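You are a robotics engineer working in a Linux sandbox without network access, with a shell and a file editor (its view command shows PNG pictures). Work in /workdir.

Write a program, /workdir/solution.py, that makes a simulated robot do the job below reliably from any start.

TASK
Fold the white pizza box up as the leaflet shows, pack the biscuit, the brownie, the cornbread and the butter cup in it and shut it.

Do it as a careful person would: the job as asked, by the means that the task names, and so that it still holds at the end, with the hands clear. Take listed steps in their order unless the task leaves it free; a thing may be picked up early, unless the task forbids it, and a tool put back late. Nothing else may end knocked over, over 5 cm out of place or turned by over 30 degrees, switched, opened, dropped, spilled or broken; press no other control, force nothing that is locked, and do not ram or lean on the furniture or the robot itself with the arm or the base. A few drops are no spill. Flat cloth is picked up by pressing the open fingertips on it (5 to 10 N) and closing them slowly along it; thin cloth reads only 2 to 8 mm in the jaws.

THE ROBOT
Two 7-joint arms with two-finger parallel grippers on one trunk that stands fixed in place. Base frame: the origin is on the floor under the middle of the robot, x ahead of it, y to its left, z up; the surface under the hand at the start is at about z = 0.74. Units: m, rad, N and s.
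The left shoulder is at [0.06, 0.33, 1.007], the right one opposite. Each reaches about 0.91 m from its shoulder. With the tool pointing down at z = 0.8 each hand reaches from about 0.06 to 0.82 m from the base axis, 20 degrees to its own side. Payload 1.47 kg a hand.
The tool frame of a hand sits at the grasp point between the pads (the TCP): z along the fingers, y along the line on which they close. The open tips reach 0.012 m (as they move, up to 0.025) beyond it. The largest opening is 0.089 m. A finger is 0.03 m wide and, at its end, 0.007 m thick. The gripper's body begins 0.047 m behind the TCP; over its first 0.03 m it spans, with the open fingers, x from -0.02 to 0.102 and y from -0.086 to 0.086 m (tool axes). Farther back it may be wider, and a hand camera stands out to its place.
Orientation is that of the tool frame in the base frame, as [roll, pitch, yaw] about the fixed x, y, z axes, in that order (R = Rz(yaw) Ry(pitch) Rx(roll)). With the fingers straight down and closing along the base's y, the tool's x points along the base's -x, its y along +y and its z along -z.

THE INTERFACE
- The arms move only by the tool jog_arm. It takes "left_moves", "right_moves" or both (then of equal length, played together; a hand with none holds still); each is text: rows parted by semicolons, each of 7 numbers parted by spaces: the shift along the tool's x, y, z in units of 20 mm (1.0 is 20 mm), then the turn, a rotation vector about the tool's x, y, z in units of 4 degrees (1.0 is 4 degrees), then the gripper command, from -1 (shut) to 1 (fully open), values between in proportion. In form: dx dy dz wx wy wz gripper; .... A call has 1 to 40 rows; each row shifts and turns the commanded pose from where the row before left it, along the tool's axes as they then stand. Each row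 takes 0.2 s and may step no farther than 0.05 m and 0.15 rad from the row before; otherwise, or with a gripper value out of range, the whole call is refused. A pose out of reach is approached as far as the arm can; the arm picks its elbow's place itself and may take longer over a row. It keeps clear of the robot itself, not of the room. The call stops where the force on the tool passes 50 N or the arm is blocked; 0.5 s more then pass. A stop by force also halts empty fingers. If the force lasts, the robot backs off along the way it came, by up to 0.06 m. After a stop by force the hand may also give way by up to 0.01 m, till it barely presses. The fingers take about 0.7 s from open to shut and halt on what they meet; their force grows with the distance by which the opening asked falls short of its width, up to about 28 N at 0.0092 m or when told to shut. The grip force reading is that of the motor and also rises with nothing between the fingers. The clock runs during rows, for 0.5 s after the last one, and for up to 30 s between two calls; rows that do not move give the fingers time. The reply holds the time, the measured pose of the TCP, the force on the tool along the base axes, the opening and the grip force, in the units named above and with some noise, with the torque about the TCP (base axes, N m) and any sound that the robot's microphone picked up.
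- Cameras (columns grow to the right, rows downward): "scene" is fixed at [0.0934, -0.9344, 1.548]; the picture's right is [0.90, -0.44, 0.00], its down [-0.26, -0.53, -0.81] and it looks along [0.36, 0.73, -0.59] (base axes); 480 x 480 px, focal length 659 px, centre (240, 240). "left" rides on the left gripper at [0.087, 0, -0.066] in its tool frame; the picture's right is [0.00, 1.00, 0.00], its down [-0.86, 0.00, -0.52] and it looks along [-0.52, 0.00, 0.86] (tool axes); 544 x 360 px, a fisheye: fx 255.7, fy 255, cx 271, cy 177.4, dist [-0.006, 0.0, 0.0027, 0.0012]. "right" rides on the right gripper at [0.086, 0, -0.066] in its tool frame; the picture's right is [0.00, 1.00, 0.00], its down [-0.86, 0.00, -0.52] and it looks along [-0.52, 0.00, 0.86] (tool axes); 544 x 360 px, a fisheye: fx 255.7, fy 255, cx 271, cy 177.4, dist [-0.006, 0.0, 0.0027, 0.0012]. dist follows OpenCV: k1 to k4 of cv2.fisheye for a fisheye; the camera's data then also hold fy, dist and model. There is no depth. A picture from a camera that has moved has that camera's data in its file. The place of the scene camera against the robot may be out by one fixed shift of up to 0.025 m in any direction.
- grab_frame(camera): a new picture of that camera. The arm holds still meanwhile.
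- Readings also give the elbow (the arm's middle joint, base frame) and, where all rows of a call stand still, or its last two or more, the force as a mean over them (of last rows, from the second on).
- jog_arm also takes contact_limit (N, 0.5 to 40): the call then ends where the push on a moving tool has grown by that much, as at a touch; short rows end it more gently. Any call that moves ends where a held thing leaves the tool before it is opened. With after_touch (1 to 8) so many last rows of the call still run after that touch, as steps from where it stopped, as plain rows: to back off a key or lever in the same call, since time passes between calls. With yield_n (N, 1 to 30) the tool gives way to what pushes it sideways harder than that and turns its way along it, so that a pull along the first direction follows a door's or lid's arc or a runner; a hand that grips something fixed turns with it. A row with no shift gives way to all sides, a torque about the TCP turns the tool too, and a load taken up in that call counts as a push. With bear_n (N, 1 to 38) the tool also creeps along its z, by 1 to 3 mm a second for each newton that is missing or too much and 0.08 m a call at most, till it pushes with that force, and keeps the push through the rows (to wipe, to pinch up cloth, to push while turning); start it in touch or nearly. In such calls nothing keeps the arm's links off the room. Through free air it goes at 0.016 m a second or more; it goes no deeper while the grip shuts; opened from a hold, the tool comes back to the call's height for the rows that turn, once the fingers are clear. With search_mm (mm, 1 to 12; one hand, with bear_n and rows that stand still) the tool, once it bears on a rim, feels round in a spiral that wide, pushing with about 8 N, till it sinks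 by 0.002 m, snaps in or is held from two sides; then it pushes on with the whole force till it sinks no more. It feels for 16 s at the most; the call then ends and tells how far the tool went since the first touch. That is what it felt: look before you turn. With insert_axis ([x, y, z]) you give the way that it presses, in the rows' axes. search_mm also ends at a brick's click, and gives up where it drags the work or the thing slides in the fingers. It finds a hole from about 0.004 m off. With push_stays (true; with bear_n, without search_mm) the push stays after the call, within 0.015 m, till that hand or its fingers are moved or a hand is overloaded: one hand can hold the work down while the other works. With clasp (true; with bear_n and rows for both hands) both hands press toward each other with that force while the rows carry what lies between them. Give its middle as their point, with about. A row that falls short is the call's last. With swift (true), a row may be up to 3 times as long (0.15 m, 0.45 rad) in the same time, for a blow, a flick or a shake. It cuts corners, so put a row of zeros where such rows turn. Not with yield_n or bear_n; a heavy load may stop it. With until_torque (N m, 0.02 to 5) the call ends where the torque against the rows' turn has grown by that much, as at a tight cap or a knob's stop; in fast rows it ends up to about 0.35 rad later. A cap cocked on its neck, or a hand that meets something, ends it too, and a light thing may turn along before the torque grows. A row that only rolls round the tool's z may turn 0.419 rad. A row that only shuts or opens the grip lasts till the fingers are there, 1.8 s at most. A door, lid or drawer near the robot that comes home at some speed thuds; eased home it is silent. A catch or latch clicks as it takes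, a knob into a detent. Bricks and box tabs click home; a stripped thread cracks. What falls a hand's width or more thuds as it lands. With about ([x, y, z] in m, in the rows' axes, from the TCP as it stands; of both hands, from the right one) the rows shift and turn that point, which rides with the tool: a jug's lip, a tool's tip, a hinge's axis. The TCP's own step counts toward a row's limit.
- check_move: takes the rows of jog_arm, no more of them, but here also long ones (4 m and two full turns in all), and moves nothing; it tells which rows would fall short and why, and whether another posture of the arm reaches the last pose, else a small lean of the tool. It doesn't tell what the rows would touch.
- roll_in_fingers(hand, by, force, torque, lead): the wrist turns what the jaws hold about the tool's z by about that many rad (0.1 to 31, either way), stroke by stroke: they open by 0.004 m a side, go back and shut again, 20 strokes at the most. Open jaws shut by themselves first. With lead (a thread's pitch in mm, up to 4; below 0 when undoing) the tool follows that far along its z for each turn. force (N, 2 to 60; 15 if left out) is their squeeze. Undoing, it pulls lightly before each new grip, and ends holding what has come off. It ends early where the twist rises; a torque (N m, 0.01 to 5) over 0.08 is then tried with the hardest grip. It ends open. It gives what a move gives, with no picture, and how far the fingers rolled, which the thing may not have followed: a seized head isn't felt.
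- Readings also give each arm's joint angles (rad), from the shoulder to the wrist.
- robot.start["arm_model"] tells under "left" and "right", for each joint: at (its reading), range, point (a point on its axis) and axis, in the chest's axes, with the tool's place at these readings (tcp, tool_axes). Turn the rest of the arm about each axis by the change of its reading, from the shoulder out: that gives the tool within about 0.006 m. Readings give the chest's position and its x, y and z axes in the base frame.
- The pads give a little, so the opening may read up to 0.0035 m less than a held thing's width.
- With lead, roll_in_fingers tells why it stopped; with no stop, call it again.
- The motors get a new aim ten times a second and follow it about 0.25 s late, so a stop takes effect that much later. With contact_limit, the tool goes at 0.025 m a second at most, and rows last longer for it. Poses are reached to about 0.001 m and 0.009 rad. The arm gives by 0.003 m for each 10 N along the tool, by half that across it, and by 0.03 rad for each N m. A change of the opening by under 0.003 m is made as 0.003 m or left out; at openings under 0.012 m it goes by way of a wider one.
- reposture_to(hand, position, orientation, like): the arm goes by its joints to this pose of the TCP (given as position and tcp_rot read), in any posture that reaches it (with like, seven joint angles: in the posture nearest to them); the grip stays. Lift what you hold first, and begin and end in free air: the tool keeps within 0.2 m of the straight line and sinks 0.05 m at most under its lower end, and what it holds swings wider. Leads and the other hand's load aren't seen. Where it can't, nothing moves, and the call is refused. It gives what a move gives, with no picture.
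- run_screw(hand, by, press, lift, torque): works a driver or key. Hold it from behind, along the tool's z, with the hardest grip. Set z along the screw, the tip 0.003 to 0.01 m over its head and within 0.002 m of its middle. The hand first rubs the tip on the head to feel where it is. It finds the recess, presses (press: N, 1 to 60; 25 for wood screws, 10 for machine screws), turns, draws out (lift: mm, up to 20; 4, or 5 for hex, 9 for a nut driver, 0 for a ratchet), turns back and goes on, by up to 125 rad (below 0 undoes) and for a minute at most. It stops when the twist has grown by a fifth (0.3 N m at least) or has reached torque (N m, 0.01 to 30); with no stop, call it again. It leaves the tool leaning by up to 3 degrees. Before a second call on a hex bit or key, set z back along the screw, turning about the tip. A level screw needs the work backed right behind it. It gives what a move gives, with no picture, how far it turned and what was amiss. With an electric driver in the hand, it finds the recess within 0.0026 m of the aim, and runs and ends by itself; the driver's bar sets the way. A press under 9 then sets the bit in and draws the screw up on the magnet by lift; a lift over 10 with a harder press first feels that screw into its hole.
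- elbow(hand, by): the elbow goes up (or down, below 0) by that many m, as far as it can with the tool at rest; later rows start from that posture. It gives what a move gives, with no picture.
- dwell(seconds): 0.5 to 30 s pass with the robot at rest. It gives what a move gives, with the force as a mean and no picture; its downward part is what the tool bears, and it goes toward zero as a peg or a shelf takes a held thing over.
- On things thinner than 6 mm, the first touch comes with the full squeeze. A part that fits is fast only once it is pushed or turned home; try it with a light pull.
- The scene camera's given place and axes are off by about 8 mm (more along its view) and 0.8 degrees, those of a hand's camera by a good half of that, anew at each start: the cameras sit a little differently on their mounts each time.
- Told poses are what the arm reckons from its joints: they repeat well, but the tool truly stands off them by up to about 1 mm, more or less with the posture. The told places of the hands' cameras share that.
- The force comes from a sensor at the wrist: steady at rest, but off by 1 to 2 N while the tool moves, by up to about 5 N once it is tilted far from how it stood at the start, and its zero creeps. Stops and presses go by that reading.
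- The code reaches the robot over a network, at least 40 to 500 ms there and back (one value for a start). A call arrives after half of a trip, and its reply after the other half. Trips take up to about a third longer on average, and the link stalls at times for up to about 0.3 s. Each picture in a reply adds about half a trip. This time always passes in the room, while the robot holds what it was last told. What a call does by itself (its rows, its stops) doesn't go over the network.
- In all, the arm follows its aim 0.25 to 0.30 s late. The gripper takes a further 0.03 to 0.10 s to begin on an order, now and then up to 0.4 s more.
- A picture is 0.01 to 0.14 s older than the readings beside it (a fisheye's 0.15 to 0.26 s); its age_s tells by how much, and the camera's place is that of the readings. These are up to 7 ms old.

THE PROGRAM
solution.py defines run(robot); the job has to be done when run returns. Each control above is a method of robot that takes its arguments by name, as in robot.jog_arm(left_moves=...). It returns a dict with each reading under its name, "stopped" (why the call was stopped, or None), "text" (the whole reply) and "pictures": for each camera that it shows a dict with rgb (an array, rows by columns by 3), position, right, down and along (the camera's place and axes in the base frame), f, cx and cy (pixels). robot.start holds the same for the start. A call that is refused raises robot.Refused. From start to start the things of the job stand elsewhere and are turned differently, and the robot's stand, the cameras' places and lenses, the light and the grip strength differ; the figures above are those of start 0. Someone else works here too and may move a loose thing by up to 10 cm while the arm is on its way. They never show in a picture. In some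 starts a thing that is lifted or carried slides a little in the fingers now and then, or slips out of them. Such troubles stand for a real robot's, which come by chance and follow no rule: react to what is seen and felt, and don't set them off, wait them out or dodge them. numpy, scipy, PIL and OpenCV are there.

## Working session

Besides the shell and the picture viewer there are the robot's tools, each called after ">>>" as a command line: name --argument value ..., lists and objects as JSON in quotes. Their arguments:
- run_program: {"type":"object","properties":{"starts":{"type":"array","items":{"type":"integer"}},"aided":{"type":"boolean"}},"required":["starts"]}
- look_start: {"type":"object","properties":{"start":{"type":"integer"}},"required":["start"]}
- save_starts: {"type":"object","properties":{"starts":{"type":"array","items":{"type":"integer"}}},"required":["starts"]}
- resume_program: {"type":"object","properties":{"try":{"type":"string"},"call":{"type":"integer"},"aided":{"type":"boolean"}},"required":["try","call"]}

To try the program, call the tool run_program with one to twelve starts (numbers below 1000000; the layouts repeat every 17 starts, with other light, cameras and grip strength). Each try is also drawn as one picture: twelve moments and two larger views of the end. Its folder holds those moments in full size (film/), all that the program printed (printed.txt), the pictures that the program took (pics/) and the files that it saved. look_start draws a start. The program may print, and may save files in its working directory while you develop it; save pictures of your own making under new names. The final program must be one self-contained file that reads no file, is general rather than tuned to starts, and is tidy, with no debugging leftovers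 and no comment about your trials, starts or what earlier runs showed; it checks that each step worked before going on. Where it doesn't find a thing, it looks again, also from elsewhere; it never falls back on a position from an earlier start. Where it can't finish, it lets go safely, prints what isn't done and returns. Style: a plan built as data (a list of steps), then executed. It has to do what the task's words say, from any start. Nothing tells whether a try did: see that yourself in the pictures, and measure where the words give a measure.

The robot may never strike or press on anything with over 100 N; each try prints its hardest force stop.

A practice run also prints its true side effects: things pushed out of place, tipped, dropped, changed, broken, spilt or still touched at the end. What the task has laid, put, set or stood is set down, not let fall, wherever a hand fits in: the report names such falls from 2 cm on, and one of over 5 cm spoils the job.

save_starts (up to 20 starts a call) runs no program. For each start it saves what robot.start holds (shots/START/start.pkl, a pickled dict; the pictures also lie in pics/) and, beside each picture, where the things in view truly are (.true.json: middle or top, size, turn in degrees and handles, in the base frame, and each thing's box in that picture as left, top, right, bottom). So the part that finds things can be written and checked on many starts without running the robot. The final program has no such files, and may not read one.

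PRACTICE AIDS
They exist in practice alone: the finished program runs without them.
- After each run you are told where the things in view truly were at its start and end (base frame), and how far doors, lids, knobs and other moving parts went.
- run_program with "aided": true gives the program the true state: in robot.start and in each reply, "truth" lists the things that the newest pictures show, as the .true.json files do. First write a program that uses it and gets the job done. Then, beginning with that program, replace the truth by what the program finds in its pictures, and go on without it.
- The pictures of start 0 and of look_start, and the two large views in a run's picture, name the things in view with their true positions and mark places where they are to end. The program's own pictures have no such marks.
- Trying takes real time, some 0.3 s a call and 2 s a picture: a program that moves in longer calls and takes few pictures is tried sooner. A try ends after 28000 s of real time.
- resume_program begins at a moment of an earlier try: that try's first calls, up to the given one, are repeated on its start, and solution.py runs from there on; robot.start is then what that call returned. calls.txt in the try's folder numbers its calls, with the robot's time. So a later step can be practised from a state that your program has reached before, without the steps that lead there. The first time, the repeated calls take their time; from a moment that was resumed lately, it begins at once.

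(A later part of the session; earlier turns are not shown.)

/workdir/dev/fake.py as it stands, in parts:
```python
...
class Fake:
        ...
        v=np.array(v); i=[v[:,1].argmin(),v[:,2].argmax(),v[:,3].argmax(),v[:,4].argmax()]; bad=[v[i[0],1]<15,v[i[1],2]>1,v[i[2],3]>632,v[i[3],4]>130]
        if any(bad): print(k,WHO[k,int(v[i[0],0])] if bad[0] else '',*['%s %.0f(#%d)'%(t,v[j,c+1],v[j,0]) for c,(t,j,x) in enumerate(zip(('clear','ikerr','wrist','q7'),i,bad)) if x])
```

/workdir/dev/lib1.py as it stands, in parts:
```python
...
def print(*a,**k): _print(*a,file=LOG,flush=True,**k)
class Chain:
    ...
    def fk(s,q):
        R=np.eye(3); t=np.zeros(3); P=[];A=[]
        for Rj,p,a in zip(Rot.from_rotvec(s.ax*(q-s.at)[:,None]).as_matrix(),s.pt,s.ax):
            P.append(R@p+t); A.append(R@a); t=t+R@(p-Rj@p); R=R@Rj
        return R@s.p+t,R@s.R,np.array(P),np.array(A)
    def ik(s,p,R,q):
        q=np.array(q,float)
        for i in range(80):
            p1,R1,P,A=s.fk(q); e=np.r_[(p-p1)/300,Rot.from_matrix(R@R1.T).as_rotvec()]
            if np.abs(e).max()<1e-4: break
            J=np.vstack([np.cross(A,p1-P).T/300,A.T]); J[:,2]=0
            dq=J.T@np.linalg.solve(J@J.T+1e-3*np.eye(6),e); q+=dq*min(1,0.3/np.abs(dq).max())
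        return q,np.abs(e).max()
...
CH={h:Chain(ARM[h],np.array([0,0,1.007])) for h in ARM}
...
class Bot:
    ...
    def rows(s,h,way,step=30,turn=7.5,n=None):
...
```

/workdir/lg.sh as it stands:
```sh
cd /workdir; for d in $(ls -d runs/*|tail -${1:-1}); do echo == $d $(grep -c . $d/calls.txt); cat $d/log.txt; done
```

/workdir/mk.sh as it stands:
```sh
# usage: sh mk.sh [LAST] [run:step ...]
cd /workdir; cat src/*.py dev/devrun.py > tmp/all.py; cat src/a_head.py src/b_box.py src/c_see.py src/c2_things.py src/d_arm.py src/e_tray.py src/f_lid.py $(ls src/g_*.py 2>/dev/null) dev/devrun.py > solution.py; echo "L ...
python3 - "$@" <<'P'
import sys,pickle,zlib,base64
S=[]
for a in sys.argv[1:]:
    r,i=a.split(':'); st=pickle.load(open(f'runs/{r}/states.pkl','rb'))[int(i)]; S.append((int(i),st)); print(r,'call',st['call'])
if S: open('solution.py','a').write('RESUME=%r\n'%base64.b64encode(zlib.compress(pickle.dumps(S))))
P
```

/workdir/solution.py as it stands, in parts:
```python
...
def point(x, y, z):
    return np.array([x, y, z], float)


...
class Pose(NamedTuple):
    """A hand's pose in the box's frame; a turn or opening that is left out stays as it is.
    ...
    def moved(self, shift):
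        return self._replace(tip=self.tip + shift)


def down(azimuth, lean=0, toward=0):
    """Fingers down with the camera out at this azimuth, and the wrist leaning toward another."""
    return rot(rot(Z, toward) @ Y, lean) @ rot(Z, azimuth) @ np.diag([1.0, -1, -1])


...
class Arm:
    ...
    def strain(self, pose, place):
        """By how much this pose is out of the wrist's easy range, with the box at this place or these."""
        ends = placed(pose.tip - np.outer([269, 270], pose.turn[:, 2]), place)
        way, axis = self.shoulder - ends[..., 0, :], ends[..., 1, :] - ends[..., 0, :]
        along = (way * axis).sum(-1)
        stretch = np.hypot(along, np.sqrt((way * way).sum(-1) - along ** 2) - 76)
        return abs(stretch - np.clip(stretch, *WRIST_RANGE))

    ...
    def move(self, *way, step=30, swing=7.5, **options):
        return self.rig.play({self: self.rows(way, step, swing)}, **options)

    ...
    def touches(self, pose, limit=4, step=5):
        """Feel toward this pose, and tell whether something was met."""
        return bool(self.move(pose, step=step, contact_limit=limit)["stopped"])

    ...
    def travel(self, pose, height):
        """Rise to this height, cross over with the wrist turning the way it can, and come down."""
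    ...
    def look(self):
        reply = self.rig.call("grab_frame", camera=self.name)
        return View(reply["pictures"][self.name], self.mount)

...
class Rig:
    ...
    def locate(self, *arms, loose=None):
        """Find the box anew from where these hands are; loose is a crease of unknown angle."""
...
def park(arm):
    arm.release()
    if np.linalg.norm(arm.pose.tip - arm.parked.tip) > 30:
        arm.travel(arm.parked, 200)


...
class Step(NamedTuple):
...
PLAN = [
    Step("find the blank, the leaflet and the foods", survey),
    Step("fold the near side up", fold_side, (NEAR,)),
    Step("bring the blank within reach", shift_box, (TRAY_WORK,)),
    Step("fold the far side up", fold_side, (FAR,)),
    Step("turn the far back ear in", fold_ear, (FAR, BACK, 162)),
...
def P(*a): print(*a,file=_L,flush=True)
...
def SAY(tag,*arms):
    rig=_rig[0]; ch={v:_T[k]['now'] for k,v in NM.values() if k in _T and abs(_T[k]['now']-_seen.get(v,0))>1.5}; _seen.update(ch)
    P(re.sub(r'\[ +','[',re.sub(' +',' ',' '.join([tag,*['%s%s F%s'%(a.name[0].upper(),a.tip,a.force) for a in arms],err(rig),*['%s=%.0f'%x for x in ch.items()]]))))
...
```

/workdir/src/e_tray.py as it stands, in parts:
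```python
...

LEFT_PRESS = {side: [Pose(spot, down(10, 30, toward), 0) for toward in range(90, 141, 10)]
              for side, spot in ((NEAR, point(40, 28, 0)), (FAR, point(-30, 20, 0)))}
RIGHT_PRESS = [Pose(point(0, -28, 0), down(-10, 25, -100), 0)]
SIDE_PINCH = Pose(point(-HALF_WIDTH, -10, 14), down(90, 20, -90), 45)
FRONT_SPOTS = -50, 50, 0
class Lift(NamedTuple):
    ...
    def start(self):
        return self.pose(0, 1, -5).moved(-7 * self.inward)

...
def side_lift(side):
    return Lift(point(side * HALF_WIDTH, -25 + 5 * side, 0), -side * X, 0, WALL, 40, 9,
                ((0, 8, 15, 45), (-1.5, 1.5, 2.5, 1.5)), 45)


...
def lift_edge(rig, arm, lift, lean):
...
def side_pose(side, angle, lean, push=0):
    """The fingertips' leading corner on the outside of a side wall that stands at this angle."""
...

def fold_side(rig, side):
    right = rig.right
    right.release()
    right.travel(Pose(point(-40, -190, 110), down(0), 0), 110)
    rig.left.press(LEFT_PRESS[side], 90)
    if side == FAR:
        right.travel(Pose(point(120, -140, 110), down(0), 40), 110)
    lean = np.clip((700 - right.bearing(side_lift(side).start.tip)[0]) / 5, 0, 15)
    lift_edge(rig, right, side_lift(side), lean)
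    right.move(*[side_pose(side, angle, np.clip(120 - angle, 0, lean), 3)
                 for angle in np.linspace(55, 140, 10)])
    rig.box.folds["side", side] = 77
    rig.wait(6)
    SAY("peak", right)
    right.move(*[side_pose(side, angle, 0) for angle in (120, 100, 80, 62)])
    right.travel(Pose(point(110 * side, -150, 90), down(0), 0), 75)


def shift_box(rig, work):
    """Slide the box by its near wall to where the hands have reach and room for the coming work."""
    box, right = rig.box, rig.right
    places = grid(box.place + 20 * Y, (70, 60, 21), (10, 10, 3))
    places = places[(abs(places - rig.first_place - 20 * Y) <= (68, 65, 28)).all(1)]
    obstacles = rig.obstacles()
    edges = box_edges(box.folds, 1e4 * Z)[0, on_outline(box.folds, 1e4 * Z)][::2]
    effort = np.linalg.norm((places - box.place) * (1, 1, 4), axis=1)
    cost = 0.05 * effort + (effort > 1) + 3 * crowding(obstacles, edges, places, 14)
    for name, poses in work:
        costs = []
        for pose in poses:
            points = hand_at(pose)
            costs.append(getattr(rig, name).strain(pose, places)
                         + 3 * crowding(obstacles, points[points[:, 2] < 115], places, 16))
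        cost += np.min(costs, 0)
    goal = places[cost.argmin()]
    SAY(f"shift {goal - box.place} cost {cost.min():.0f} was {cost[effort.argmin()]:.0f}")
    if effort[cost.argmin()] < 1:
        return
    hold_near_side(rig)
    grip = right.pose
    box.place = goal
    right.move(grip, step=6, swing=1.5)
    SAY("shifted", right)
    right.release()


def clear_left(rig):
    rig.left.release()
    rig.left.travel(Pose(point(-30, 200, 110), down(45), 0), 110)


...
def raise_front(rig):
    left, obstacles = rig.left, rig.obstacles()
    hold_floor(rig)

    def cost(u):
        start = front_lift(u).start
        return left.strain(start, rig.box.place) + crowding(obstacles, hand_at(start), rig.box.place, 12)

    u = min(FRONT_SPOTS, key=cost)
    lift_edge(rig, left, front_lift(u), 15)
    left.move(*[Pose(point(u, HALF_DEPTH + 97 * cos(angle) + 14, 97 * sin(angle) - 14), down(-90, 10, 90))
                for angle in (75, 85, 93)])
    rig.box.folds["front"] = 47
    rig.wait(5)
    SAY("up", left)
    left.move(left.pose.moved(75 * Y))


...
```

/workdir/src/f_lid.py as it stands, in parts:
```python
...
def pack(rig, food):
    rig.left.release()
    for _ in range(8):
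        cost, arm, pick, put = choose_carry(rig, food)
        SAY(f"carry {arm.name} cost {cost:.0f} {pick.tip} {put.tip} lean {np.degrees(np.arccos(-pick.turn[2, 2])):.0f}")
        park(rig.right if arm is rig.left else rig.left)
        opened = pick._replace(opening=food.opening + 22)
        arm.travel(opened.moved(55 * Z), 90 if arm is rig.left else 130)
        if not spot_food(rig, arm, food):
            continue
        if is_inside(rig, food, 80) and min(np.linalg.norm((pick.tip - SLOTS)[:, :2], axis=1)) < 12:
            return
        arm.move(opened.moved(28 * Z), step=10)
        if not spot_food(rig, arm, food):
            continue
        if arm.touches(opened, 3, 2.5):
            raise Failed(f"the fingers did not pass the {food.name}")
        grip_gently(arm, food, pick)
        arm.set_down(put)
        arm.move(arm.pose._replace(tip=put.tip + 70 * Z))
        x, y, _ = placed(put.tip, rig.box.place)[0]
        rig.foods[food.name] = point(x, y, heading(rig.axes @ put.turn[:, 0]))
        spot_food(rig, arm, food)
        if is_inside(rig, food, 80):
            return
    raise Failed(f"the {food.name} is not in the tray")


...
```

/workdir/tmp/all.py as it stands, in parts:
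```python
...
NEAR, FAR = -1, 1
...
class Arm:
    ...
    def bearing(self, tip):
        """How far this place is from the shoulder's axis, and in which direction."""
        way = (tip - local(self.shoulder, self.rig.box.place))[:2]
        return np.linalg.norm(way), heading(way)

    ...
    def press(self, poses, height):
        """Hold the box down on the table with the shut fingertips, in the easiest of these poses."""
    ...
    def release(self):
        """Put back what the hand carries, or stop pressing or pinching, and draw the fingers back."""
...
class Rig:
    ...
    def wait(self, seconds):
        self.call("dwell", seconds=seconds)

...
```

```bash
cd /workdir && sed -i 's/WHO\[k,int(v\[i\[0\],0\])\] if bad\[0\]/{w for (a,m),w in WHO.items() if a.split(">")[0]==k and m==v[i[0],0]} if bad[0]/' dev/fake2.py && sed -i 's/np.arccos(-pick.turn\[2, 2\])/np.arccos(-0.99999*pick.turn[2, 2])/' src/f_lid.py && sh mk.sh && grep -n "class Chain" -A32 dev/lib1.py | head -50; cat > tmp/k1.py <<'P'
import sys; sys.argv=sys.argv[:1]
exec(open('/workdir/dev/fake.py').read().split("if __name__")[0])
S={}; exec(open('/workdir/solution.py').read(),S); f=Fake(2); rig=S['Rig'](f); rig.box.place=np.array([638,-263,-22.])
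for pose in S['LEFT_PRESS'][-1]:
    p,R,_=rig.left.rows([pose])[-1]; q,e=CH['left'].ik(p,R,np.radians([45,0,0,110,0,70,0])); P=CH['left'].fk(q)[2]
    print(rig.left.strain(pose,rig.box.place),np.degrees(q).round(),e*300,np.linalg.norm(P[5]-P[1]))
P
python3 tmp/k1.py
```

```text
19:class Chain:
20-    def __init__(s,m,chest):
21-        s.at=np.array(m['at']); s.pt=(np.array(m['point'])+chest)*1000; s.ax=np.array([unit(a) for a in m['axis']]); s.rng=np.array(m['range'])
22-        s.p=(np.array(m['tcp'])+chest)*1000; s.R=Rot.from_matrix(np.array(m['tool_axes']).T).as_matrix()
23-    def fk(s,q):
24-        R=np.eye(3); t=np.zeros(3); P=[];A=[]
25-        for Rj,p,a in zip(Rot.from_rotvec(s.ax*(q-s.at)[:,None]).as_matrix(),s.pt,s.ax):
26-            P.append(R@p+t); A.append(R@a); t=t+R@(p-Rj@p); R=R@Rj
27-        return R@s.p+t,R@s.R,np.array(P),np.array(A)
28-    def ik(s,p,R,q):
29-        q=np.array(q,float)
30-        for i in range(80):
31-            p1,R1,P,A=s.fk(q); e=np.r_[(p-p1)/300,Rot.from_matrix(R@R1.T).as_rotvec()]
32-            if np.abs(e).max()<1e-4: break
33-            J=np.vstack([np.cross(A,p1-P).T/300,A.T]); J[:,2]=0
34-            dq=J.T@np.linalg.solve(J@J.T+1e-3*np.eye(6),e); q+=dq*min(1,0.3/np.abs(dq).max())
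35-        return q,np.abs(e).max()
36-ARM={'left': {'at': [0.91211, -0.65415, -0.51138, 2.20034, -0.30124, 1.53362, -2.63545], 'range': [[-3.05433, 3.05433], [-2.02458, 2.05949], [-3.05433, 3.05433], [-0.05236, 3.15905], [-3.05433, 3.05433], [-1.65806, 3.10669], [-3.05433, 3.05433]], 'point': [[0.06, 0.33, 0.0], [0.06, 0.33, 0.0], [-0.0491, 0.471, 0.2325], [-0.0066, 0.458, 0.2604], [0.3066, 0.3112, 0.3212], [0.3066, 0.3112, 0.3212], [0.373, 0.2744, 0.2241]], 'axis': [[0.0, 0.0, -1.0], [0.7908, 0.6121, 0.0], [0.3725, -0.4812, -0.7935], [0.4519, 0.8409, -0.2978], [-0.8745, 0.4835, 0.0382], [0.4838, 0.8752, -0.0013], [0.0015, 0.0007, 1.0]], 'slides': [False, False, False, False, False, False, False], 'tcp': [0.3727, 0.2743, 0.0743], 'tool_axes': [[-1.0, -0.0011, 0.0015], [-0.0011, 1.0, -0.0007], [-0.0015, -0.0007, -1.0]]}, 'right': {'at': [0.61942, -0.12043, -0.10594, 1.94796, -0.01292, 1.31406, -2.6241], 'range': [[-3.05433, 3.05433], [-2.02458, 2.05949], [-3.05433, 3.05433], [-0.05236, 3.15905], [-3.05433, 3.05433], [-1.65806, 3.10669], [-3.05433, 3.05433]], 'point': [[0.06, -0.33, 0.0], [0.06, -0.33, 0.0], [0.0314, -0.3504, 0.2909], [0.0768, -0.3249, 0.2971], [0.3823, -0.1521, 0.2849], [0.3823, -0.1521, 0.2849], [0.4482, -0.1145, 0.1878]], 'axis': [[0.0, 0.0, 1.0], [-0.5806, 0.8142, 0.0], [-0.0977, -0.0697, 0.9928], [-0.4919, 0.8706, 0.0127], [0.8404, 0.4785, -0.2546], [-0.4948, 0.869, 0.0001], [-0.0006, -0.0002, -1.0]], 'slides': [False, False, False, False, False, False, False], 'tcp': [0.4481, -0.1145, 0.038], 'tool_axes': [[-1.0, -0.0001, 0.0006], [-0.0001, 1.0, -0.0002], [-0.0006, -0.0002, -1.0]]}}
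37-CH={h:Chain(ARM[h],np.array([0,0,1.007])) for h in ARM}
38-KJ=np.array([900,800,700,750,350,350,300.])
39-SH={'right side':'rs','left side':'ls','right front ear':'rfe','left front ear':'lfe','right back ear':'rbe','left back ear':'lbe','front wall':'fw','wall top':'wt','inner wall':'iw','back wall':'bw','lid':'lid','right lid wing':'rw','left lid wing':'lw','lid flap':'fl'}
40-class Bot:
41-    """poses: fingertip point (mm) and R in the box frame; opening in mm"""
42-    def __init__(s,robot):
43-        s.r=robot; s.last=dict(robot.start); s.w={h:round(s.last[h+'_gripper_width']*1000) for h in('left','right')} if 'left_position' in s.last else None
44-        if s.w is None:
45-            s.last.update(robot.dwell(seconds=0.5)); s.w={h:round(s.last[h+'_gripper_width']*1000) for h in('left','right')}
46-        s.cmd={h:s.tcp(h) for h in s.w}; s.pics=[]; s.aim={h:s.cmd[h][1] for h in s.w}; s.seen={}; s.T={}; s.note(s.last)
47-    def note(s,o):
48-        s.last.update(o); s.T={t['name'].replace('white pizza box ',''):t for t in o.get('truth',[])} or s.T
49-    def setbox(s,o=None,yaw=None):
50-        if o is None:
51-            t=s.T['white pizza box']; o=np.array(t['centre'][:2])*1000; yaw=t['yaw']-180
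119.66807781036528 [35. 87.  0. 16. 28. 70. 16.] 63.48873880111262 647.6790515023766
98.70233182100026 [36. 87.  0. 17. 28. 64. 15.] 48.69340865228935 648.173775048096
80.00929474393286 [37. 86.  0. 19. 26. 58. 15.] 36.960142736745155 648.5571346020886
64.19350091599836 [38. 86.  0. 21. 24. 52. 15.] 26.46825087470873 648.8001265105215
51.70479083145972 [40. 77.  0. 38. 23. 40. 14.] 16.69323716748616 643.3119062876633
42.809954802353445 [41. 84.  0. 26. 15. 43. 20.] 12.907549923869482 648.6702182522378
```

```bash
cd /workdir && sh mk.sh 2 && cat >> solution.py <<'P'
def drag_test(rig):
    right=rig.right; box=rig.box
    park(rig.left)
    for force,d in((5,(-40,20,10)),(12,(30,-10,-10))):
        pose=Pose(point(0,-40,0),down(0),70)
        right.travel(pose.moved(25*Z),60); rig.locate(*rig.arms)
        right.touches(pose.moved(-4*Z),3,3); SAY('touch',right)
        pose=Pose(right.tip,down(0),70,-force*Z)
        right.move(pose,pose); SAY('pressed',right)
        for k in range(2):
            box.place=box.place+np.array(d)/2
            right.move(pose,step=6,swing=1.5); right.look(); SAY('dragged',right)
        right.move(Pose(pose.tip+60*Z)); rig.locate(*rig.arms)
PLAN[1]=Step('drag',drag_test)
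P
```

```text
(no output)
```

>>> run_program --starts '[2,4]' --aided true

```text
start 2: the program ran to its end; ended at 58 s after 42 calls; force stops 0; side effects: none; picture: runs/048_start2/film.png
truly, at the start (base frame, m): white pizza box middle [0.638, -0.263, 0.741], turned 158.0 degrees; biscuit middle [0.587, 0.02, 0.752], turned -105.0 degrees; white pizza box inside top [0.638, -0.264, 0.743], turned 158.0 degrees; brownie middle [0.509, -0.076, 0.751], turned 92.0 degrees; cornbread middle [0.69, 0.026, 0.752], turned -103.0 degrees; butter cup middle [0.823, 0.029, 0.75], turned -9.0 degrees; white pizza box right back ear middle [0.487, -0.332, 0.741], turned to 0.0 degrees (shut 90.0, open 0.0); white pizza box right side middle [0.531, -0.22, 0.741], turned to 0.0 degrees (shut 90.0, open 0.0); white pizza box right lid wing middle [0.452, -0.447, 0.741], turned to 0.0 degrees (shut 90.0, open 0.0); white pizza box back wall middle [0.594, -0.375, 0.741], turned to -0.0 degrees (shut 90.0, open 0.0); white pizza box lid middle [0.551, -0.483, 0.741], turned to 0.0 degrees (shut 90.0, open 0.0); white pizza box right front ear middle [0.576, -0.107, 0.741], turned to -0.0 degrees (shut 90.0, open 0.0); white pizza box left back ear middle [0.702, -0.417, 0.741], turned to 0.0 degrees (shut 90.0, open 0.0); white pizza box lid flap middle [0.511, -0.586, 0.741], turned to 0.0 degrees (shut 90.0, open 0.0); white pizza box front wall middle [0.683, -0.151, 0.741], turned to -0.0 degrees (shut 90.0, open 0.0); white pizza box left lid wing middle [0.649, -0.525, 0.741], turned to 0.0 degrees (shut 90.0, open 0.0)
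truly, at the end (base frame, m): white pizza box middle [0.633, -0.258, 0.742], turned 158.0 degrees; biscuit middle [0.587, 0.02, 0.752], turned -105.0 degrees; white pizza box inside top [0.632, -0.259, 0.743], turned 158.0 degrees; brownie middle [0.503, -0.072, 0.751], turned 85.0 degrees; cornbread middle [0.69, 0.026, 0.752], turned -103.0 degrees; butter cup middle [0.823, 0.029, 0.75], turned -9.0 degrees; white pizza box back wall middle [0.587, -0.37, 0.741], turned to -0.0 degrees (shut 90.0, open 0.0); white pizza box left side middle [0.74, -0.302, 0.742], turned to 0.0 degrees (shut 90.0, open 0.0); white pizza box right side middle [0.526, -0.214, 0.742], turned to 0.0 degrees (shut 90.0, open 0.0); white pizza box left back ear middle [0.694, -0.413, 0.742], turned to 0.0 degrees (shut 90.0, open 0.0); white pizza box right back ear middle [0.48, -0.325, 0.742], turned to 0.0 degrees (shut 90.0, open 0.0); white pizza box front wall middle [0.679, -0.146, 0.742], turned to 0.0 degrees (shut 90.0, open 0.0); white pizza box wall top middle [0.689, -0.121, 0.742], turned to -0.0 degrees (shut 90.0, open 0.0); white pizza box left front ear middle [0.786, -0.188, 0.742], turned to 0.0 degrees (shut 90.0, open 0.0); white pizza box lid middle [0.543, -0.476, 0.741], turned to 0.0 degrees (shut 90.0, open 0.0); white pizza box right front ear middle [0.572, -0.101, 0.742], turned to 0.0 degrees (shut 90.0, open 0.0)
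truly, parts that move: white pizza box right back ear turns from 90 (shut) to 0 (open) degrees: 0 at the start, 0 to 0 on the way, 0 at the end; white pizza box right side turns from 90 (shut) to 0 (open) degrees: 0 at the start, 0 to 0 on the way, 0 at the end; white pizza box right lid wing turns from 90 (shut) to 0 (open) degrees: 0 at the start, 0 to 0 on the way, 0 at the end; white pizza box back wall turns from 90 (shut) to 0 (open) degrees: -0 at the start, -0 to -0 on the way, -0 at the end; white pizza box lid turns from 90 (shut) to 0 (open) degrees: 0 at the start, 0 to 0 on the way, 0 at the end; white pizza box right front ear turns from 90 (shut) to 0 (open) degrees: -0 at the start, -0 to -0 on the way, 0 at the end; white pizza box left back ear turns from 90 (shut) to 0 (open) degrees: 0 at the start, 0 to 0 on the way, 0 at the end; white pizza box lid flap turns from 90 (shut) to 0 (open) degrees: 0 at the start, 0 to 0 on the way, 0 at the end

start 4: the program ran to its end; ended at 78 s after 42 calls; force stops 0; side effects: none; picture: runs/048_start4/film.png
truly, at the start (base frame, m): white pizza box middle [0.641, -0.22, 0.741], turned -174.0 degrees; biscuit middle [0.491, 0.078, 0.752], turned -39.0 degrees; white pizza box inside top [0.641, -0.222, 0.743], turned -174.0 degrees; brownie middle [0.598, 0.11, 0.751], turned -68.0 degrees; cornbread middle [0.761, 0.054, 0.752], turned -98.0 degrees; butter cup middle [0.882, 0.089, 0.75], turned -74.0 degrees; white pizza box right side middle [0.526, -0.232, 0.741], turned to 0.0 degrees (shut 90.0, open 0.0); white pizza box right front ear middle [0.514, -0.11, 0.741], turned to -0.0 degrees (shut 90.0, open 0.0); white pizza box right back ear middle [0.538, -0.351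, 0.741], turned to 0.0 degrees (shut 90.0, open 0.0); white pizza box front wall middle [0.629, -0.1, 0.741], turned to -0.0 degrees (shut 90.0, open 0.0); white pizza box wall top middle [0.627, -0.073, 0.741], turned to -0.0 degrees (shut 90.0, open 0.0); white pizza box inner wall middle [0.624, -0.046, 0.741], turned to 0.0 degrees (shut 90.0, open 0.0); white pizza box back wall middle [0.653, -0.341, 0.741], turned to -0.0 degrees (shut 90.0, open 0.0); white pizza box right lid wing middle [0.559, -0.469, 0.741], turned to 0.0 degrees (shut 90.0, open 0.0); white pizza box left side middle [0.756, -0.209, 0.741], turned to 0.0 degrees (shut 90.0, open 0.0); white pizza box left front ear middle [0.744, -0.087, 0.741], turned to -0.0 degrees (shut 90.0, open 0.0)
truly, at the end (base frame, m): white pizza box middle [0.633, -0.212, 0.742], turned -174.0 degrees; biscuit middle [0.491, 0.078, 0.752], turned -39.0 degrees; white pizza box inside top [0.633, -0.214, 0.743], turned -174.0 degrees; brownie middle [0.598, 0.11, 0.751], turned -68.0 degrees; cornbread middle [0.761, 0.054, 0.752], turned -98.0 degrees; butter cup middle [0.882, 0.089, 0.75], turned -74.0 degrees; white pizza box back wall middle [0.645, -0.333, 0.741], turned to -0.0 degrees (shut 90.0, open 0.0); white pizza box left side middle [0.748, -0.201, 0.742], turned to 0.0 degrees (shut 90.0, open 0.0); white pizza box right side middle [0.517, -0.224, 0.742], turned to 0.0 degrees (shut 90.0, open 0.0); white pizza box left back ear middle [0.76, -0.32, 0.742], turned to 0.0 degrees (shut 90.0, open 0.0); white pizza box right back ear middle [0.53, -0.344, 0.742], turned to 0.0 degrees (shut 90.0, open 0.0); white pizza box front wall middle [0.62, -0.092, 0.742], turned to 0.0 degrees (shut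 90.0, open 0.0); white pizza box lid middle [0.656, -0.447, 0.741], turned to 0.0 degrees (shut 90.0, open 0.0); white pizza box wall top middle [0.618, -0.065, 0.742], turned to -0.0 degrees (shut 90.0, open 0.0); white pizza box left front ear middle [0.735, -0.079, 0.742], turned to 0.0 degrees (shut 90.0, open 0.0); white pizza box right front ear middle [0.505, -0.102, 0.742], turned to 0.0 degrees (shut 90.0, open 0.0)
truly, parts that move: white pizza box right side turns from 90 (shut) to 0 (open) degrees: 0 at the start, 0 to 0 on the way, 0 at the end; white pizza box right front ear turns from 90 (shut) to 0 (open) degrees: -0 at the start, -0 to -0 on the way, 0 at the end; white pizza box right back ear turns from 90 (shut) to 0 (open) degrees: 0 at the start, 0 to 0 on the way, 0 at the end; white pizza box front wall turns from 90 (shut) to 0 (open) degrees: -0 at the start, -0 to -0 on the way, 0 at the end; white pizza box wall top turns from 90 (shut) to 0 (open) degrees: -0 at the start, -0 to -0 on the way, -0 at the end; white pizza box inner wall turns from 90 (shut) to 0 (open) degrees: 0 at the start, 0 to 0 on the way, 0 at the end; white pizza box back wall turns from 90 (shut) to 0 (open) degrees: -0 at the start, -0 to -0 on the way, -0 at the end; white pizza box right lid wing turns from 90 (shut) to 0 (open) degrees: 0 at the start, 0 to 0 on the way, 0 at the end
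```

```bash
cd /workdir && sh lg.sh 2
```

```text
== runs/048_start2 42
#0 find the blank, the leaflet and the foods call 0 t=0
 loc 0.00 853 e[0.1 -1.5 -0.4]
#1 drag call 13 t=27
 loc 0.22 85 e[-1.5 -0.4 -0.5]
touch R[-0.3 -40. 3.3] F[0.2 0.2 0.6] e[-0.6 0. -0.5]
pressed R[-1.2 -40.1 3. ] F[0.5 0.4 4.1] e[-1.5 -0.4 0.5]
dragged R[-0.8 -41.3 3.1] F[0.5 -0.6 4.7] e[6.3 -2.1 -3.5]
dragged R[-1. -41. 3.1] F[1.5 -0.8 3.8] e[16.7 -4.5 -8.5]
 loc 0.36 114 e[0.2 -0.3 -0.3]
 loc 0.25 88 e[-0.7 0.5 -0.3]
touch R[-0.8 -39.6 3.2] F[-0.1 -0.1 0.2] e[-0.7 0.5 -0.3]
pressed R[-1.7 -40.6 2.6] F[2.2 0.8 6.7] e[-0.7 0.5 -0.3]
dragged R[-4.6 -40.4 2.4] F[-3.5 -0.2 9.4] e[-7.9 -0.7 3.7]
dragged R[-4.5 -41.1 2.2] F[-2.2 -0.3 9.2] e[-12.7 -2.9 7.7]
   !! LT3
 loc 0.29 103 e[1.7 -0. 0.1]
END e[1.7 -0. 0.1]
last e[1.7 -0. 0.1]
== runs/048_start4 42
#0 find the blank, the leaflet and the foods call 0 t=0
 loc 0.00 994 e[-0.2 -0.2 0.6]
#1 drag call 13 t=31
 loc 0.22 94 e[-4. 1.4 0.4]
touch R[-0.1 -39.4 3.1] F[-0.2 -0.1 0.5] e[-4. 1.4 0.4]
pressed R[-1.2 -39.3 3.1] F[1.4 -0.2 3.8] e[-4.1 0.4 0.4]
dragged R[-1.3 -40.6 2.9] F[0.7 -1.3 4.7] e[1.1 -4.3 -3.6]
dragged R[-1.5 -39.6 3.2] F[1.4 -1.1 3.6] e[6. -7.9 -6.6]
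 loc 0.36 122 e[-0.2 -1.3 -0.6]
 loc 0.23 93 e[-1.3 -0.4 -0.9]
touch R[-0.2 -39.9 3.3] F[0.1 -0.3 0.5] e[-0.4 -0.5 -0.9]
pressed R[-1.4 -39.4 2.8] F[2.3 -0. 7.9] e[-1.3 -0.4 -0.9]
dragged R[-4.3 -36.8 2.3] F[-2.2 1.7 8.5] e[-7.9 4.1 3.1]
dragged R[-4.2 -37.3 1.9] F[-2.3 2. 8.5] e[-11.3 4.4 6.1]
   !! LT3
 loc 0.33 122 e[0.2 1.3 -0.3]
END e[0.2 1.3 -0.3]
last e[0.2 1.3 -0.3]
```

```bash
cd /workdir && python3 - <<'P'
import re
p='src/e_tray.py'; s=open(p).read()
a=s.index("LEFT_PRESS = {"); b=s.index("SIDE_PINCH =")
s=s[:a]+'''SIDE_PRESS = {NEAR: [Pose(point(40, -22, 0), down(-10, 30, -toward), 0) for toward in (90, 105, 120)],
              FAR: [Pose(point(-30, 20, 0), down(10, 30, toward), 0) for toward in (90, 105, 120)]}
FLOOR_PRESS = [Pose(point(0, -28, 0), down(-10, 25, -100), 0)]
'''+s[b:]
s=s.replace("RIGHT_PRESS","FLOOR_PRESS").replace("-25 + 5 * side, 0)","5 - 25 * side, 0)")
a=s.index("def fold_side"); b=s.index("def shift_box")
s=s[:a]+'''def fold_side(rig, side):
    """One hand holds the floor down; the other raises the wall and bends it well past upright."""
    arm, holder = rig.arms[::-side]
    lift = side_lift(side)
    aside = Pose(point(120 * side, 170 * arm.side, 110), down(0), lift.opening)
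    arm.release()
    arm.travel(aside, 110)
    holder.press(SIDE_PRESS[side], 90)
    lean = np.clip((700 - arm.bearing(lift.start.tip)[0]) / 5, 0, 15) if side == FAR else 15
    lift_edge(rig, arm, lift, lean)
    arm.move(*[side_pose(side, angle, np.clip(120 - angle, 0, lean), 3)
               for angle in np.linspace(55, 140, 10)])
    rig.box.folds["side", side] = 77
    rig.wait(6)
    SAY("peak", arm)
    arm.move(*[side_pose(side, angle, 0) for angle in (120, 100, 80, 62)])
    arm.travel(aside, 75)


'''+s[b:]
open(p,'w').write(s)
p='src/f_lid.py'; s=open(p).read()
s=s.replace("LEFT_PRESS","SIDE_PRESS"); open(p,'w').write(s)
p='dev/devrun.py'; s=open(p).read()
s=s.replace("LEFT_PRESS","SIDE_PRESS").replace("RIGHT_PRESS","FLOOR_PRESS"); open(p,'w').write(s)
P
sh mk.sh; python3 dev/fake2.py "range(0,17)" | tail -n +18
```

```text
time 154
survey:781  ikerr 907(#2) q7 177(#2)
fold_side:915  ikerr 904(#2) wrist 649(#2)
fold_side:917  wrist 637(#4)
fold_side:918  ikerr 16(#2) wrist 649(#4)
fold_side:923  ikerr 9(#2) wrist 649(#2)
shift_box:947  ikerr 17(#2) wrist 643(#2)
```

```bash
cd /workdir && python3 dev/fake2.py "[2,4]" | head -2; sed -n '915p;917,918p;923p;947p' solution.py
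```

```text
2 [-50. 30. 3.] cost 26 was 215 | EXC NameError("name 'LEFT_PRESS' is not defined") [('fold_ear', 987)]
4 [-60. 0. -6.] cost 4 was 144 | EXC NameError("name 'LEFT_PRESS' is not defined") [('fold_ear', 987)]
    holder.press(SIDE_PRESS[side], 90)
    lift_edge(rig, arm, lift, lean)
    arm.move(*[side_pose(side, angle, np.clip(120 - angle, 0, lean), 3)
    arm.move(*[side_pose(side, angle, 0) for angle in (120, 100, 80, 62)])
    hold_near_side(rig)Exception ignored on flushing sys.stdout:
BrokenPipeError: [Errno 32] Broken pipe
```

```bash
cd /workdir && python3 - <<'P'
p='src/e_tray.py'; s=open(p).read()
s=s.replace("LEFT_PRESS","SIDE_PRESS").replace("for toward in (90, 105, 120)","for toward in range(90, 141, 10)")
s=s.replace('''side_pose(side, angle, np.clip(120 - angle, 0, lean), 3)
               for''','''side_pose(side, angle, lean, 3) for''').replace("side_pose(side, angle, 0) for","side_pose(side, angle, lean) for")
s=s.replace("    rig.left.travel(Pose(point(-30, 200, 110), down(45), 0), 110)","    rig.left.travel(Pose(point(-70, 200, 110), down(45), 0), 110)")
s=s.replace("down(-90, 10, 90))","down(-90, 15, 100))")
open(p,'w').write(s)
P
sh mk.sh; python3 dev/fake2.py "range(0,17)" | tail -n +18
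```

```text
time 676
survey:781  ikerr 907(#2) q7 177(#2)
fold_side:915  wrist 635(#2)
fold_side:917  wrist 637(#4)
shift_box:946  wrist 635(#2)
shift_box:949 {'L.body/R.cam'} clear 2(#11)
shift_box:951 {'L.body/R.cam'} clear 3(#11)
roll_front:1059 {'L.bbox/R.cam'} clear 0(#2)
roll_front:1061 {'L.bbox/R.cam'} clear 4(#2)
roll_front:1062 {'L.body/R.cam'} clear 5(#2)
roll_front:1067 {'L.body/R.cam'} clear 5(#2)
seat_tabs:1079 {'L.body/R.cam'} clear 7(#2)
fold_wing:1170  q7 147(#8)
fold_wing:1174  q7 141(#8)
fold_wing:1167  ikerr 1(#1) wrist 648(#4)
fold_flap:1180  wrist 639(#1)
pack:1284  wrist 642(#11)
pack:1294  wrist 637(#4)
pack:1296  wrist 634(#4)
pack:1297  ikerr 905(#2) q7 215(#2)
pack:1298  ikerr 905(#2) q7 211(#2)
lower_lid:1340  ikerr 905(#2) q7 381(#2)
lower_lid:1343  ikerr 905(#2) q7 381(#2)
lower_lid:1344  ikerr 905(#2) q7 229(#2)
lower_lid:1347  ikerr 905(#2) wrist 644(#11) q7 261(#2)
lower_lid:1351  q7 140(#12)
lower_lid:1353  ikerr 905(#2) wrist 641(#11) q7 261(#2)
lower_lid:1356  ikerr 905(#2) wrist 638(#11) q7 272(#2)
lower_lid:1360  ikerr 907(#3) q7 277(#2)
lower_lid:1362  ikerr 905(#2) q7 277(#2)
shut_lid:1371  ikerr 905(#2) q7 277(#2)
shut_lid:1372  q7 168(#3)
shut_lid:1374  ikerr 905(#2) q7 245(#2)
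shut_lid:1385  ikerr 905(#2) q7 252(#2)
clear_hands:1392  ikerr 905(#2) q7 349(#2)
```

```bash
cd /workdir && sh mk.sh 4
```

```text
(no output)
```

>>> run_program --starts '[0,2,8]' --aided true

```text
start 0: the program ran to its end; ended at 154 s after 75 calls; force stops 0; side effects: pie box is still touched; picture: runs/049_start0/film.png
truly, at the start (base frame, m): white pizza box middle [0.528, -0.017, 0.741], turned 177.0 degrees; biscuit middle [0.417, 0.245, 0.752], turned -11.0 degrees; white pizza box inside top [0.528, -0.019, 0.743], turned 177.0 degrees; brownie middle [0.585, 0.233, 0.751], turned 6.0 degrees; cornbread middle [0.771, 0.185, 0.752], turned 85.0 degrees; butter cup middle [0.681, 0.189, 0.75], turned 15.0 degrees; white pizza box right back ear middle [0.407, -0.132, 0.741], turned to 0.0 degrees (shut 90.0, open 0.0); white pizza box back wall middle [0.522, -0.138, 0.741], turned to -0.0 degrees (shut 90.0, open 0.0); white pizza box right side middle [0.413, -0.012, 0.741], turned to 0.0 degrees (shut 90.0, open 0.0); white pizza box right lid wing middle [0.411, -0.252, 0.741], turned to 0.0 degrees (shut 90.0, open 0.0); white pizza box lid middle [0.517, -0.253, 0.741], turned to 0.0 degrees (shut 90.0, open 0.0); white pizza box left back ear middle [0.638, -0.143, 0.741], turned to 0.0 degrees (shut 90.0, open 0.0); white pizza box left side middle [0.644, -0.023, 0.741], turned to 0.0 degrees (shut 90.0, open 0.0); white pizza box right front ear middle [0.419, 0.11, 0.741], turned to -0.0 degrees (shut 90.0, open 0.0); white pizza box left lid wing middle [0.622, -0.262, 0.741], turned to 0.0 degrees (shut 90.0, open 0.0); white pizza box front wall middle [0.534, 0.103, 0.741], turned to -0.0 degrees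 (shut 90.0, open 0.0)
truly, at the end (base frame, m): white pizza box middle [0.512, -0.016, 0.741], turned 177.0 degrees; biscuit middle [0.417, 0.245, 0.752], turned -11.0 degrees; white pizza box inside top [0.512, -0.018, 0.743], turned 177.0 degrees; brownie middle [0.585, 0.233, 0.751], turned 6.0 degrees; cornbread middle [0.771, 0.185, 0.752], turned 85.0 degrees; butter cup middle [0.681, 0.189, 0.75], turned 15.0 degrees; white pizza box right side middle [0.416, -0.01, 0.765], turned to 78.7 degrees (shut 90.0, open 0.0); white pizza box front wall middle [0.519, 0.105, 0.742], turned to 0.0 degrees (shut 90.0, open 0.0); white pizza box right front ear middle [0.422, 0.112, 0.765], turned to -1.2 degrees (shut 90.0, open 0.0); white pizza box left back ear middle [0.601, -0.142, 0.765], turned to -1.1 degrees (shut 90.0, open 0.0); white pizza box wall top middle [0.521, 0.132, 0.742], turned to -0.0 degrees (shut 90.0, open 0.0); white pizza box left side middle [0.608, -0.022, 0.765], turned to 78.7 degrees (shut 90.0, open 0.0); white pizza box inner wall middle [0.522, 0.159, 0.742], turned to -0.0 degrees (shut 90.0, open 0.0); white pizza box left lid wing middle [0.603, -0.261, 0.742], turned to 0.0 degrees (shut 90.0, open 0.0); white pizza box back wall middle [0.504, -0.137, 0.741], turned to 0.0 degrees (shut 90.0, open 0.0); white pizza box left front ear middle [0.616, 0.1, 0.765], turned to -1.1 degrees (shut 90.0, open 0.0)
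truly, parts that move: white pizza box right back ear turns from 90 (shut) to 0 (open) degrees: 0 at the start, -1.2 to 0 on the way, -1.2 at the end; white pizza box back wall turns from 90 (shut) to 0 (open) degrees: -0 at the start, -0 to 0.2 on the way, 0 at the end; white pizza box right side turns from 90 (shut) to 0 (open) degrees: 0 at the start, 0 to 134.8 on the way, 78.7 at the end; white pizza box right lid wing turns from 90 (shut) to 0 (open) degrees: 0 at the start, 0 to 0 on the way, 0 at the end; white pizza box lid turns from 90 (shut) to 0 (open) degrees: 0 at the start, 0 to 0 on the way, 0 at the end; white pizza box left back ear turns from 90 (shut) to 0 (open) degrees: 0 at the start, -1.1 to 0.2 on the way, -1.1 at the end; white pizza box left side turns from 90 (shut) to 0 (open) degrees: 0 at the start, 0 to 134.8 on the way, 78.7 at the end; white pizza box right front ear turns from 90 (shut) to 0 (open) degrees: -0 at the start, -1.2 to -0 on the way, -1.2 at the end

start 2: the program ran to its end; ended at 152 s after 76 calls; force stops 0; side effects: pie box is still touched; picture: runs/049_start2/film.png
truly, at the start (base frame, m): white pizza box middle [0.638, -0.263, 0.741], turned 158.0 degrees; biscuit middle [0.587, 0.02, 0.752], turned -105.0 degrees; white pizza box inside top [0.638, -0.264, 0.743], turned 158.0 degrees; brownie middle [0.509, -0.076, 0.751], turned 92.0 degrees; cornbread middle [0.69, 0.026, 0.752], turned -103.0 degrees; butter cup middle [0.823, 0.029, 0.75], turned -9.0 degrees; white pizza box right back ear middle [0.487, -0.332, 0.741], turned to 0.0 degrees (shut 90.0, open 0.0); white pizza box right side middle [0.531, -0.22, 0.741], turned to 0.0 degrees (shut 90.0, open 0.0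); white pizza box right lid wing middle [0.452, -0.447, 0.741], turned to 0.0 degrees (shut 90.0, open 0.0); white pizza box back wall middle [0.594, -0.375, 0.741], turned to -0.0 degrees (shut 90.0, open 0.0); white pizza box lid middle [0.551, -0.483, 0.741], turned to 0.0 degrees (shut 90.0, open 0.0); white pizza box right front ear middle [0.576, -0.107, 0.741], turned to -0.0 degrees (shut 90.0, open 0.0); white pizza box left back ear middle [0.702, -0.417, 0.741], turned to 0.0 degrees (shut 90.0, open 0.0); white pizza box lid flap middle [0.511, -0.586, 0.741], turned to 0.0 degrees (shut 90.0, open 0.0); white pizza box front wall middle [0.683, -0.151, 0.741], turned to -0.0 degrees (shut 90.0, open 0.0); white pizza box left lid wing middle [0.649, -0.525, 0.741], turned to 0.0 degrees (shut 90.0, open 0.0)
truly, at the end (base frame, m): white pizza box middle [0.586, -0.235, 0.741], turned 161.0 degrees; biscuit middle [0.587, 0.02, 0.752], turned -105.0 degrees; white pizza box inside top [0.586, -0.237, 0.743], turned 161.0 degrees; brownie middle [0.508, -0.076, 0.751], turned 91.0 degrees; cornbread middle [0.69, 0.026, 0.752], turned -103.0 degrees; butter cup middle [0.823, 0.029, 0.75], turned -9.0 degrees; white pizza box right side middle [0.496, -0.203, 0.765], turned to 79.4 degrees (shut 90.0, open 0.0); white pizza box front wall middle [0.627, -0.121, 0.742], turned to 0.0 degrees (shut 90.0, open 0.0); white pizza box right front ear middle [0.537, -0.088, 0.765], turned to -0.4 degrees (shut 90.0, open 0.0); white pizza box wall top middle [0.636, -0.096, 0.742], turned to -0.0 degrees (shut 90.0, open 0.0); white pizza box left back ear middle [0.637, -0.381, 0.765], turned to -0.9 degrees (shut 90.0, open 0.0); white pizza box left side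 middle [0.677, -0.267, 0.765], turned to 78.6 degrees (shut 90.0, open 0.0); white pizza box inner wall middle [0.645, -0.07, 0.742], turned to -0.0 degrees (shut 90.0, open 0.0); white pizza box left lid wing middle [0.606, -0.496, 0.742], turned to 0.0 degrees (shut 90.0, open 0.0); white pizza box left front ear middle [0.718, -0.152, 0.765], turned to -0.9 degrees (shut 90.0, open 0.0); white pizza box back wall middle [0.546, -0.349, 0.742], turned to 0.0 degrees (shut 90.0, open 0.0)
truly, parts that move: white pizza box right back ear turns from 90 (shut) to 0 (open) degrees: 0 at the start, -3 to 0 on the way, -1.1 at the end; white pizza box right side turns from 90 (shut) to 0 (open) degrees: 0 at the start, 0 to 135.9 on the way, 79.4 at the end; white pizza box right lid wing turns from 90 (shut) to 0 (open) degrees: 0 at the start, 0 to 0 on the way, 0 at the end; white pizza box back wall turns from 90 (shut) to 0 (open) degrees: -0 at the start, -0 to -0 on the way, 0 at the end; white pizza box lid turns from 90 (shut) to 0 (open) degrees: 0 at the start, 0 to 0 on the way, 0 at the end; white pizza box right front ear turns from 90 (shut) to 0 (open) degrees: -0 at the start, -3 to -0 on the way, -0.4 at the end; white pizza box left back ear turns from 90 (shut) to 0 (open) degrees: 0 at the start, -0.9 to 0 on the way, -0.9 at the end; white pizza box lid flap turns from 90 (shut) to 0 (open) degrees: 0 at the start, 0 to 0 on the way, 0 at the end

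start 8: the program ran to its end; ended at 160 s after 78 calls; force stops 0; side effects: pie box is still touched; picture: runs/049_start8/film.png
truly, at the start (base frame, m): white pizza box middle [0.455, -0.169, 0.741], turned 156.0 degrees; biscuit middle [0.653, 0.131, 0.752], turned 86.0 degrees; white pizza box inside top [0.455, -0.17, 0.743], turned 156.0 degrees; brownie middle [0.465, 0.108, 0.751], turned -85.0 degrees; cornbread middle [0.686, 0.045, 0.752], turned -51.0 degrees; butter cup middle [0.399, 0.071, 0.75], turned 87.0 degrees; white pizza box left side middle [0.561, -0.216, 0.741], turned to 0.0 degrees (shut 90.0, open 0.0); white pizza box left front ear middle [0.611, -0.104, 0.741], turned to -0.0 degrees (shut 90.0, open 0.0); white pizza box left back ear middle [0.512, -0.326, 0.741], turned to 0.0 degrees (shut 90.0, open 0.0); white pizza box front wall middle [0.504, -0.059, 0.741], turned to -0.0 degrees (shut 90.0, open 0.0); white pizza box back wall middle [0.406, -0.279, 0.741], turned to -0.0 degrees (shut 90.0, open 0.0); white pizza box wall top middle [0.516, -0.034, 0.741], turned to -0.0 degrees (shut 90.0, open 0.0); leaflet middle [0.797, -0.254, 0.873], turned -98.0 degrees; white pizza box right front ear middle [0.4, -0.01, 0.741], turned to -0.0 degrees (shut 90.0, open 0.0); white pizza box inner wall middle [0.527, -0.009, 0.741], turned to 0.0 degrees (shut 90.0, open 0.0); white pizza box right side middle [0.35, -0.122, 0.741], turned to 0.0 degrees (shut 90.0, open 0.0)
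truly, at the end (base frame, m): white pizza box middle [0.496, -0.115, 0.741], turned 134.0 degrees; biscuit middle [0.653, 0.131, 0.752], turned 86.0 degrees; white pizza box inside top [0.495, -0.116, 0.743], turned 134.0 degrees; brownie middle [0.465, 0.108, 0.751], turned -85.0 degrees; cornbread middle [0.686, 0.045, 0.752], turned -51.0 degrees; butter cup middle [0.399, 0.071, 0.75], turned 87.0 degrees; white pizza box right side middle [0.429, -0.047, 0.765], turned to 80.5 degrees (shut 90.0, open 0.0); white pizza box front wall middle [0.583, -0.03, 0.742], turned to 0.0 degrees (shut 90.0, open 0.0); white pizza box right front ear middle [0.517, 0.039, 0.765], turned to -0.7 degrees (shut 90.0, open 0.0); white pizza box left back ear middle [0.477, -0.268, 0.765], turned to -0.9 degrees (shut 90.0, open 0.0); white pizza box wall top middle [0.602, -0.011, 0.742], turned to -0.0 degrees (shut 90.0, open 0.0); white pizza box left side middle [0.563, -0.183, 0.765], turned to 80.0 degrees (shut 90.0, open 0.0); white pizza box inner wall middle [0.621, 0.008, 0.742], turned to -0.0 degrees (shut 90.0, open 0.0); white pizza box left lid wing middle [0.399, -0.358, 0.742], turned to 0.0 degrees (shut 90.0, open 0.0); white pizza box left front ear middle [0.651, -0.098, 0.765], turned to -0.9 degrees (shut 90.0, open 0.0); white pizza box back wall middle [0.41, -0.199, 0.742], turned to 0.0 degrees (shut 90.0, open 0.0)
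truly, parts that move: white pizza box left side turns from 90 (shut) to 0 (open) degrees: 0 at the start, 0 to 136.8 on the way, 80 at the end; white pizza box left front ear turns from 90 (shut) to 0 (open) degrees: -0 at the start, -4.8 to -0 on the way, -0.9 at the end; white pizza box left back ear turns from 90 (shut) to 0 (open) degrees: 0 at the start, -4.8 to 0.1 on the way, -0.9 at the end; white pizza box front wall turns from 90 (shut) to 0 (open) degrees: -0 at the start, -0 to -0 on the way, 0 at the end; white pizza box back wall turns from 90 (shut) to 0 (open) degrees: -0 at the start, -0 to -0 on the way, 0 at the end; white pizza box wall top turns from 90 (shut) to 0 (open) degrees: -0 at the start, -0 to -0 on the way, -0 at the end; white pizza box right front ear turns from 90 (shut) to 0 (open) degrees: -0 at the start, -6.7 to -0 on the way, -0.7 at the end; white pizza box inner wall turns from 90 (shut) to 0 (open) degrees: 0 at the start, 0 to 0 on the way, -0 at the end
```

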